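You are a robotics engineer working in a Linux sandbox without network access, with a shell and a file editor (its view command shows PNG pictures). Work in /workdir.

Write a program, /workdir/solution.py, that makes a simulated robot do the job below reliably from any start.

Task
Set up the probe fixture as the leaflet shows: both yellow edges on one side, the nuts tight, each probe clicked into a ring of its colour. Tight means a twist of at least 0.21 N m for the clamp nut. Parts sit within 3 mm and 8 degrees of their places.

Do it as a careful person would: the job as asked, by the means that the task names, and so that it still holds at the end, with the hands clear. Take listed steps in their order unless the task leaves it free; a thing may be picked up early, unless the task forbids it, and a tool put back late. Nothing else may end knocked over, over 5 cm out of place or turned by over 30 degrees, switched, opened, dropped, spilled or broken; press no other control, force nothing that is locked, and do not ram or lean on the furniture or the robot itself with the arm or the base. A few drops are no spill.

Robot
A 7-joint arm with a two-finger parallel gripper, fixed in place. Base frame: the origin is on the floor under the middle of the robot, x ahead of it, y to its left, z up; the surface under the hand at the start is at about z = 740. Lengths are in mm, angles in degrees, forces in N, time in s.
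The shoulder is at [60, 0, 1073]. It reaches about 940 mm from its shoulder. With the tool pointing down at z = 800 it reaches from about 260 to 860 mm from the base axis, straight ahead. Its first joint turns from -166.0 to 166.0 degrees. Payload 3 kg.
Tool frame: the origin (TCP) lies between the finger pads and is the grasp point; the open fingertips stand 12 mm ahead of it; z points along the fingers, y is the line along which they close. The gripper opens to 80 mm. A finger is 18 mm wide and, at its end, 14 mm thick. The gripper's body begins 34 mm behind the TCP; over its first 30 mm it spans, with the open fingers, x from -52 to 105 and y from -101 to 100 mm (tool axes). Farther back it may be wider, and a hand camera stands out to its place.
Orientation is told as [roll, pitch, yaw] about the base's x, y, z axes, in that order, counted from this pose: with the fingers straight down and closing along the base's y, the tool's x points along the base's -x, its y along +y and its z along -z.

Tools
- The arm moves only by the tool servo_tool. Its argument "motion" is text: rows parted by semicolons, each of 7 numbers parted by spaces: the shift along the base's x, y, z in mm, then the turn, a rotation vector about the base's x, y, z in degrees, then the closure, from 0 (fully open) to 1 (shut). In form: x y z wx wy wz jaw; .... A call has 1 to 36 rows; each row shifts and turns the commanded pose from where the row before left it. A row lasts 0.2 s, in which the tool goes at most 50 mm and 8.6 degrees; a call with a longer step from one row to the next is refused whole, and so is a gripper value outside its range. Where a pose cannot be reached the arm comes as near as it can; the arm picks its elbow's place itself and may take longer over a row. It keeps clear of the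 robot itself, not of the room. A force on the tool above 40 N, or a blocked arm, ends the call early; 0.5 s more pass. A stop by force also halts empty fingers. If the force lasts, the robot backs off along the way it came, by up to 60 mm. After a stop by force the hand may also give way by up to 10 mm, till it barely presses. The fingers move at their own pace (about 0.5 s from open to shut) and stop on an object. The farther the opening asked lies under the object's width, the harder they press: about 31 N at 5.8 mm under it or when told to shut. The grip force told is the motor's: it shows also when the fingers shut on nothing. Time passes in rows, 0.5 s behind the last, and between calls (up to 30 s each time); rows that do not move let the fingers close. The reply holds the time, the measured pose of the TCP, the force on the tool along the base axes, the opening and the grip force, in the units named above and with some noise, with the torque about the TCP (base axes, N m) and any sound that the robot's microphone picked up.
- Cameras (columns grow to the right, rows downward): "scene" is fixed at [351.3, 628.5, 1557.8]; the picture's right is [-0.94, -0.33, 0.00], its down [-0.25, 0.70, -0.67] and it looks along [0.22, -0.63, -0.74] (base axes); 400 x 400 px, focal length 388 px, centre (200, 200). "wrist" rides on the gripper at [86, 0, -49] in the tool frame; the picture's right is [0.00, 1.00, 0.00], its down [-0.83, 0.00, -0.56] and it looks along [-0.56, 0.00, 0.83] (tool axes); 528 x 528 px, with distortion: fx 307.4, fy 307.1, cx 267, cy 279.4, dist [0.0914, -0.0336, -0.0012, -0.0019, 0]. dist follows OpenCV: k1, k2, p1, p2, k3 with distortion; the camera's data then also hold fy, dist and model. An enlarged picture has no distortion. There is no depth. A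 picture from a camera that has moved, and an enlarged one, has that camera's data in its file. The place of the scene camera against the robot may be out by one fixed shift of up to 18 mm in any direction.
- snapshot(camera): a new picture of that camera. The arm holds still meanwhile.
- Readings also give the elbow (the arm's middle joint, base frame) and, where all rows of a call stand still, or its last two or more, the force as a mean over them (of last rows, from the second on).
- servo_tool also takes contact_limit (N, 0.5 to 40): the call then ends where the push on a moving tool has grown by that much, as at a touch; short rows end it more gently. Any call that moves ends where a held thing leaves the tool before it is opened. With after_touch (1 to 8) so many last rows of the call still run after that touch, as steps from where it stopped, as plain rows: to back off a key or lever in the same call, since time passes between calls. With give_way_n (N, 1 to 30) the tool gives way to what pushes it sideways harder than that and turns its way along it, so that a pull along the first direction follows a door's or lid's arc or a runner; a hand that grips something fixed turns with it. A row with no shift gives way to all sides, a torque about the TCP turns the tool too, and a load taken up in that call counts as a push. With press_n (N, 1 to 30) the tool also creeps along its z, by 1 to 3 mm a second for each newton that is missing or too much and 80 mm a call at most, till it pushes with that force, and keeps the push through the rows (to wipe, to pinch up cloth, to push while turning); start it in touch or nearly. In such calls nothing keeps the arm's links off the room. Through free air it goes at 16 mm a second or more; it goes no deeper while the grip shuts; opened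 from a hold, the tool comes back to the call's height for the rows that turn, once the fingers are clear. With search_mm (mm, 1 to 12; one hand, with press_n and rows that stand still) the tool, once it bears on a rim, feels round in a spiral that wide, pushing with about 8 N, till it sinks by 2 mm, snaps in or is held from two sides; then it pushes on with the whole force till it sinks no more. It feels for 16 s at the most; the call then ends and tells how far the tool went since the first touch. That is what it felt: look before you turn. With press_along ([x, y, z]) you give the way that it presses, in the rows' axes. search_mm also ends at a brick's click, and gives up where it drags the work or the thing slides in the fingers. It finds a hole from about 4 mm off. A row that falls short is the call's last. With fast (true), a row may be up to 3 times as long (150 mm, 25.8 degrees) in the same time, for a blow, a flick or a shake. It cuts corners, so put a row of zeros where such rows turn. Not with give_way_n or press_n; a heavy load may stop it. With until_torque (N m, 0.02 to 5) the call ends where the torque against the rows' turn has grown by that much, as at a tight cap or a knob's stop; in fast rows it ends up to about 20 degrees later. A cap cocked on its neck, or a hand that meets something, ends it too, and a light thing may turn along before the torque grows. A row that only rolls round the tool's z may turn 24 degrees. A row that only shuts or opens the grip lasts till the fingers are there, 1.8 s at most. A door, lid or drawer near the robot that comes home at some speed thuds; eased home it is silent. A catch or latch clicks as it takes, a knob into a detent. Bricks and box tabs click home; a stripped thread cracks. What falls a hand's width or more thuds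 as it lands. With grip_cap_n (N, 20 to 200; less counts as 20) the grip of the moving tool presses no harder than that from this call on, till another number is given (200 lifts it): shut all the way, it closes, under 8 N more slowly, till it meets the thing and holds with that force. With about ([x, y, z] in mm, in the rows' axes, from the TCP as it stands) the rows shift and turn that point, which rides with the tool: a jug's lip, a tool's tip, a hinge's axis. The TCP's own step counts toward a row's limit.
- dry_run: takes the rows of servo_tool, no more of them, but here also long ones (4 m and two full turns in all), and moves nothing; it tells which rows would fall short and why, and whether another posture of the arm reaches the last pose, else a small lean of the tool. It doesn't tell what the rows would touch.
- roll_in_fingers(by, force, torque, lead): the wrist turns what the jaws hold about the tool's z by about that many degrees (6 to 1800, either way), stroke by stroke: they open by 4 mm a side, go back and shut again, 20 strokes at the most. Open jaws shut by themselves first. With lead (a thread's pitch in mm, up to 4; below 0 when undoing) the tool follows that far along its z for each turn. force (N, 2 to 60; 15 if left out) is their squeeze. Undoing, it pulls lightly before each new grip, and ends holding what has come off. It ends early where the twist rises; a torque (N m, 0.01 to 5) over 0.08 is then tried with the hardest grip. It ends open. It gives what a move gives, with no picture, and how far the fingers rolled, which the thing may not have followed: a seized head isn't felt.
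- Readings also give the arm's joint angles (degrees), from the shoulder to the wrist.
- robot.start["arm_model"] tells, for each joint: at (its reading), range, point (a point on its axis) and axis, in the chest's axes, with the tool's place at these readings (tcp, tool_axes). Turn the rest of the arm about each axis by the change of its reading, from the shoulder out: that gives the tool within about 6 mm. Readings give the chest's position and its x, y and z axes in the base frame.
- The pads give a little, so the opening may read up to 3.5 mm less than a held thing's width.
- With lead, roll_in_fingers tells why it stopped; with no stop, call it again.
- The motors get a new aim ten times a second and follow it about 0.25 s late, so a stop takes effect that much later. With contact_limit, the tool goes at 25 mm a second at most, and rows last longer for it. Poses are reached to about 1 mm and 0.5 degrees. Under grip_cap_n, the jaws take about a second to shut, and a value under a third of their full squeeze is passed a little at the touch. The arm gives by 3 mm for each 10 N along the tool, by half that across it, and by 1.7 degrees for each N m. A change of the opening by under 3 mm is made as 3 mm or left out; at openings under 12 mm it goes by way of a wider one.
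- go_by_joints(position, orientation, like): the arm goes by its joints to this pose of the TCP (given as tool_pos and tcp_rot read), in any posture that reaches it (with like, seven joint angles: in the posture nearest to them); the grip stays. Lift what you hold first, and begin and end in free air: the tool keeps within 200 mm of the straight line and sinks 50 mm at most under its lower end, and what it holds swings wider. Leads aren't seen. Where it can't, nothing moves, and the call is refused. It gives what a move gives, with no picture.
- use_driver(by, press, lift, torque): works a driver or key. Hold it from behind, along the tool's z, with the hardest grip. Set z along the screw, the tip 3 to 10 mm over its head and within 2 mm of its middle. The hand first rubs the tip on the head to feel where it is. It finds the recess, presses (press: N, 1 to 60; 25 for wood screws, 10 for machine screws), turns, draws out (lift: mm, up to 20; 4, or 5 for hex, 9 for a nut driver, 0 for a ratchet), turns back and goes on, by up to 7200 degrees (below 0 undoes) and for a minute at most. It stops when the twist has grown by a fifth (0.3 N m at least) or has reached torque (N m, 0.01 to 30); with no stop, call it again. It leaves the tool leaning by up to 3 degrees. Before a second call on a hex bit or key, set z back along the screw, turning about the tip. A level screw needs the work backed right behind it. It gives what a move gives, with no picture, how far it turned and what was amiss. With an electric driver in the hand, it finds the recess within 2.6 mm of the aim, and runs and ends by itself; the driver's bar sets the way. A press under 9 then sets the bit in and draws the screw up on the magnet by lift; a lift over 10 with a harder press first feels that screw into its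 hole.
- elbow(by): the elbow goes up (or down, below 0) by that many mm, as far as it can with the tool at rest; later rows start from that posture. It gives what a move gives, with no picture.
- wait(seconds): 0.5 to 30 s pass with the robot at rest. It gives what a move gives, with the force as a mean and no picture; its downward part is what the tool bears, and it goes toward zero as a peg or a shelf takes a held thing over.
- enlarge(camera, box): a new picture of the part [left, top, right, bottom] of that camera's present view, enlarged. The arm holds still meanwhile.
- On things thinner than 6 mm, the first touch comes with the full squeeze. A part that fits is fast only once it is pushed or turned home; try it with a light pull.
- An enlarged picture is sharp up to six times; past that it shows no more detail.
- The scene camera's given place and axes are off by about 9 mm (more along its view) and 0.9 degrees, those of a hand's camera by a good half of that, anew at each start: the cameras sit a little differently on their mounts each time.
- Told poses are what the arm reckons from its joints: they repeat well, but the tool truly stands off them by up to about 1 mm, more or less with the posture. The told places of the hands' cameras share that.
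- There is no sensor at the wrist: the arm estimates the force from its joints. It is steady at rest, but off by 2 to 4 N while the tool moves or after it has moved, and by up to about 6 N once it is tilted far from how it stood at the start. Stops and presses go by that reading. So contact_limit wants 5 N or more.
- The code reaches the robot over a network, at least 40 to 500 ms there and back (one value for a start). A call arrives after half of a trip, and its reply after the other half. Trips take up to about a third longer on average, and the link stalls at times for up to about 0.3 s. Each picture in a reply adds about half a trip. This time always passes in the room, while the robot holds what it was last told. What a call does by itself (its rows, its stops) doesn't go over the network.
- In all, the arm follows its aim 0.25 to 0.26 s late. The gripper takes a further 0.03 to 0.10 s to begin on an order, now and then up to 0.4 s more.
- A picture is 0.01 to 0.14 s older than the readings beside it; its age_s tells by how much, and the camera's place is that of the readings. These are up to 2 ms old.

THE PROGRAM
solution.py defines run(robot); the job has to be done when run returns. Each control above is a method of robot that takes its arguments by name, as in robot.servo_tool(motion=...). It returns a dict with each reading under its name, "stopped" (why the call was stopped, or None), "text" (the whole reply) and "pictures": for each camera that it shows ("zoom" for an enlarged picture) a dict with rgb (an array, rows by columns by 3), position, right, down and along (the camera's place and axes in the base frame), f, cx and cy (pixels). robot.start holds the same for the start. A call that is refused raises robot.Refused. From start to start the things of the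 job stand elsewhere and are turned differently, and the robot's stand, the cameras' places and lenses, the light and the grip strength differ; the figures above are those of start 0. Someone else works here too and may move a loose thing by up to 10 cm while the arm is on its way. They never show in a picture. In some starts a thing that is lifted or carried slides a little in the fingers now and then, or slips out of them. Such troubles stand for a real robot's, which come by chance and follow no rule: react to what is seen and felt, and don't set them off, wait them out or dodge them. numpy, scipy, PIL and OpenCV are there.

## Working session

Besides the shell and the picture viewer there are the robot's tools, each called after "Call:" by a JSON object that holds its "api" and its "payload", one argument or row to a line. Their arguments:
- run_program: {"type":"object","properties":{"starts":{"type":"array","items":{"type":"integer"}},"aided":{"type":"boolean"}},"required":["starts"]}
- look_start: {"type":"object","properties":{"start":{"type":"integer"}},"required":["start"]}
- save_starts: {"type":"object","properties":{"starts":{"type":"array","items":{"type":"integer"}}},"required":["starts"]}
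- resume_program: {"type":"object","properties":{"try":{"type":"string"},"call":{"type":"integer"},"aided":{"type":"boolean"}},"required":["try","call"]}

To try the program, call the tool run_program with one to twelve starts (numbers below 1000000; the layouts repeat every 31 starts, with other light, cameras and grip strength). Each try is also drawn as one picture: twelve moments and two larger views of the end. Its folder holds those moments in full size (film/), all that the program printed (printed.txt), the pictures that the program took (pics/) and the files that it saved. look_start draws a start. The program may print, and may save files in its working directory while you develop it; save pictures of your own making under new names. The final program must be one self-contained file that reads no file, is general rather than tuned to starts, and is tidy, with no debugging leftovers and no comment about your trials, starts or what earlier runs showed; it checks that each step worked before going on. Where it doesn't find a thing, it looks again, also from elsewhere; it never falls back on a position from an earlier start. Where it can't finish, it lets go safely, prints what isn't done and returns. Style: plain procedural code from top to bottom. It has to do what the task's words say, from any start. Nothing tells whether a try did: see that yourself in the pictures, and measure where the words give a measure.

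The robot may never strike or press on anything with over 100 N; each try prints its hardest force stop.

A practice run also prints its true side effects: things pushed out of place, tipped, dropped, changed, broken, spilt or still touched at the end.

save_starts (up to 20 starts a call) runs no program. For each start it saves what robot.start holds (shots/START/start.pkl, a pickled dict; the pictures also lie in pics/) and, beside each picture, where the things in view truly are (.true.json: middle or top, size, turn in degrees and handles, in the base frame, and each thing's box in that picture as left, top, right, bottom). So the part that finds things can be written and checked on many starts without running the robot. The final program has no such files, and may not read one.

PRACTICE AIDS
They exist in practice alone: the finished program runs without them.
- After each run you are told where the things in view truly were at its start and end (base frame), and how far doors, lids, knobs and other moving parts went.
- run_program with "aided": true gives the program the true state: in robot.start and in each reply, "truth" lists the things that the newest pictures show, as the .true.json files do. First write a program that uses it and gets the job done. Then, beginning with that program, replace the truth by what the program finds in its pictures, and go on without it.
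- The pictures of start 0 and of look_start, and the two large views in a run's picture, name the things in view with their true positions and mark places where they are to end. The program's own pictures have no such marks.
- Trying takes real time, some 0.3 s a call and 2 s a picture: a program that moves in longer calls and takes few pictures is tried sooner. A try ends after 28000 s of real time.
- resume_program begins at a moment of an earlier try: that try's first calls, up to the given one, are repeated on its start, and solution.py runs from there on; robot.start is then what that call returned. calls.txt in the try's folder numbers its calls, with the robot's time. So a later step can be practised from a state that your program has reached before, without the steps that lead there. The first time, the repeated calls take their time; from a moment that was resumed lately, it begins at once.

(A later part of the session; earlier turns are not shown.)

View /tmp/ends.png

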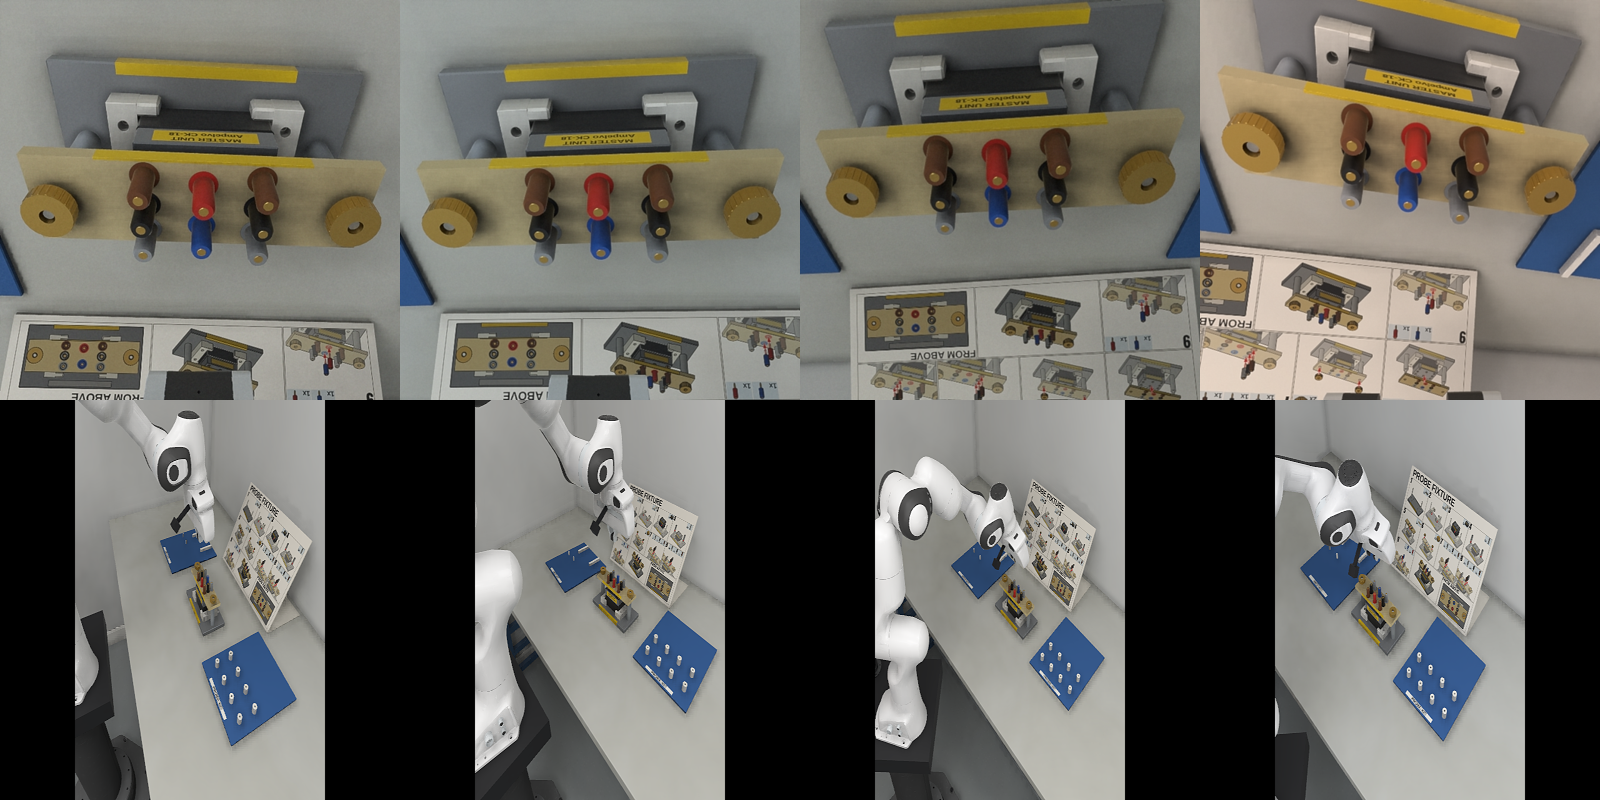

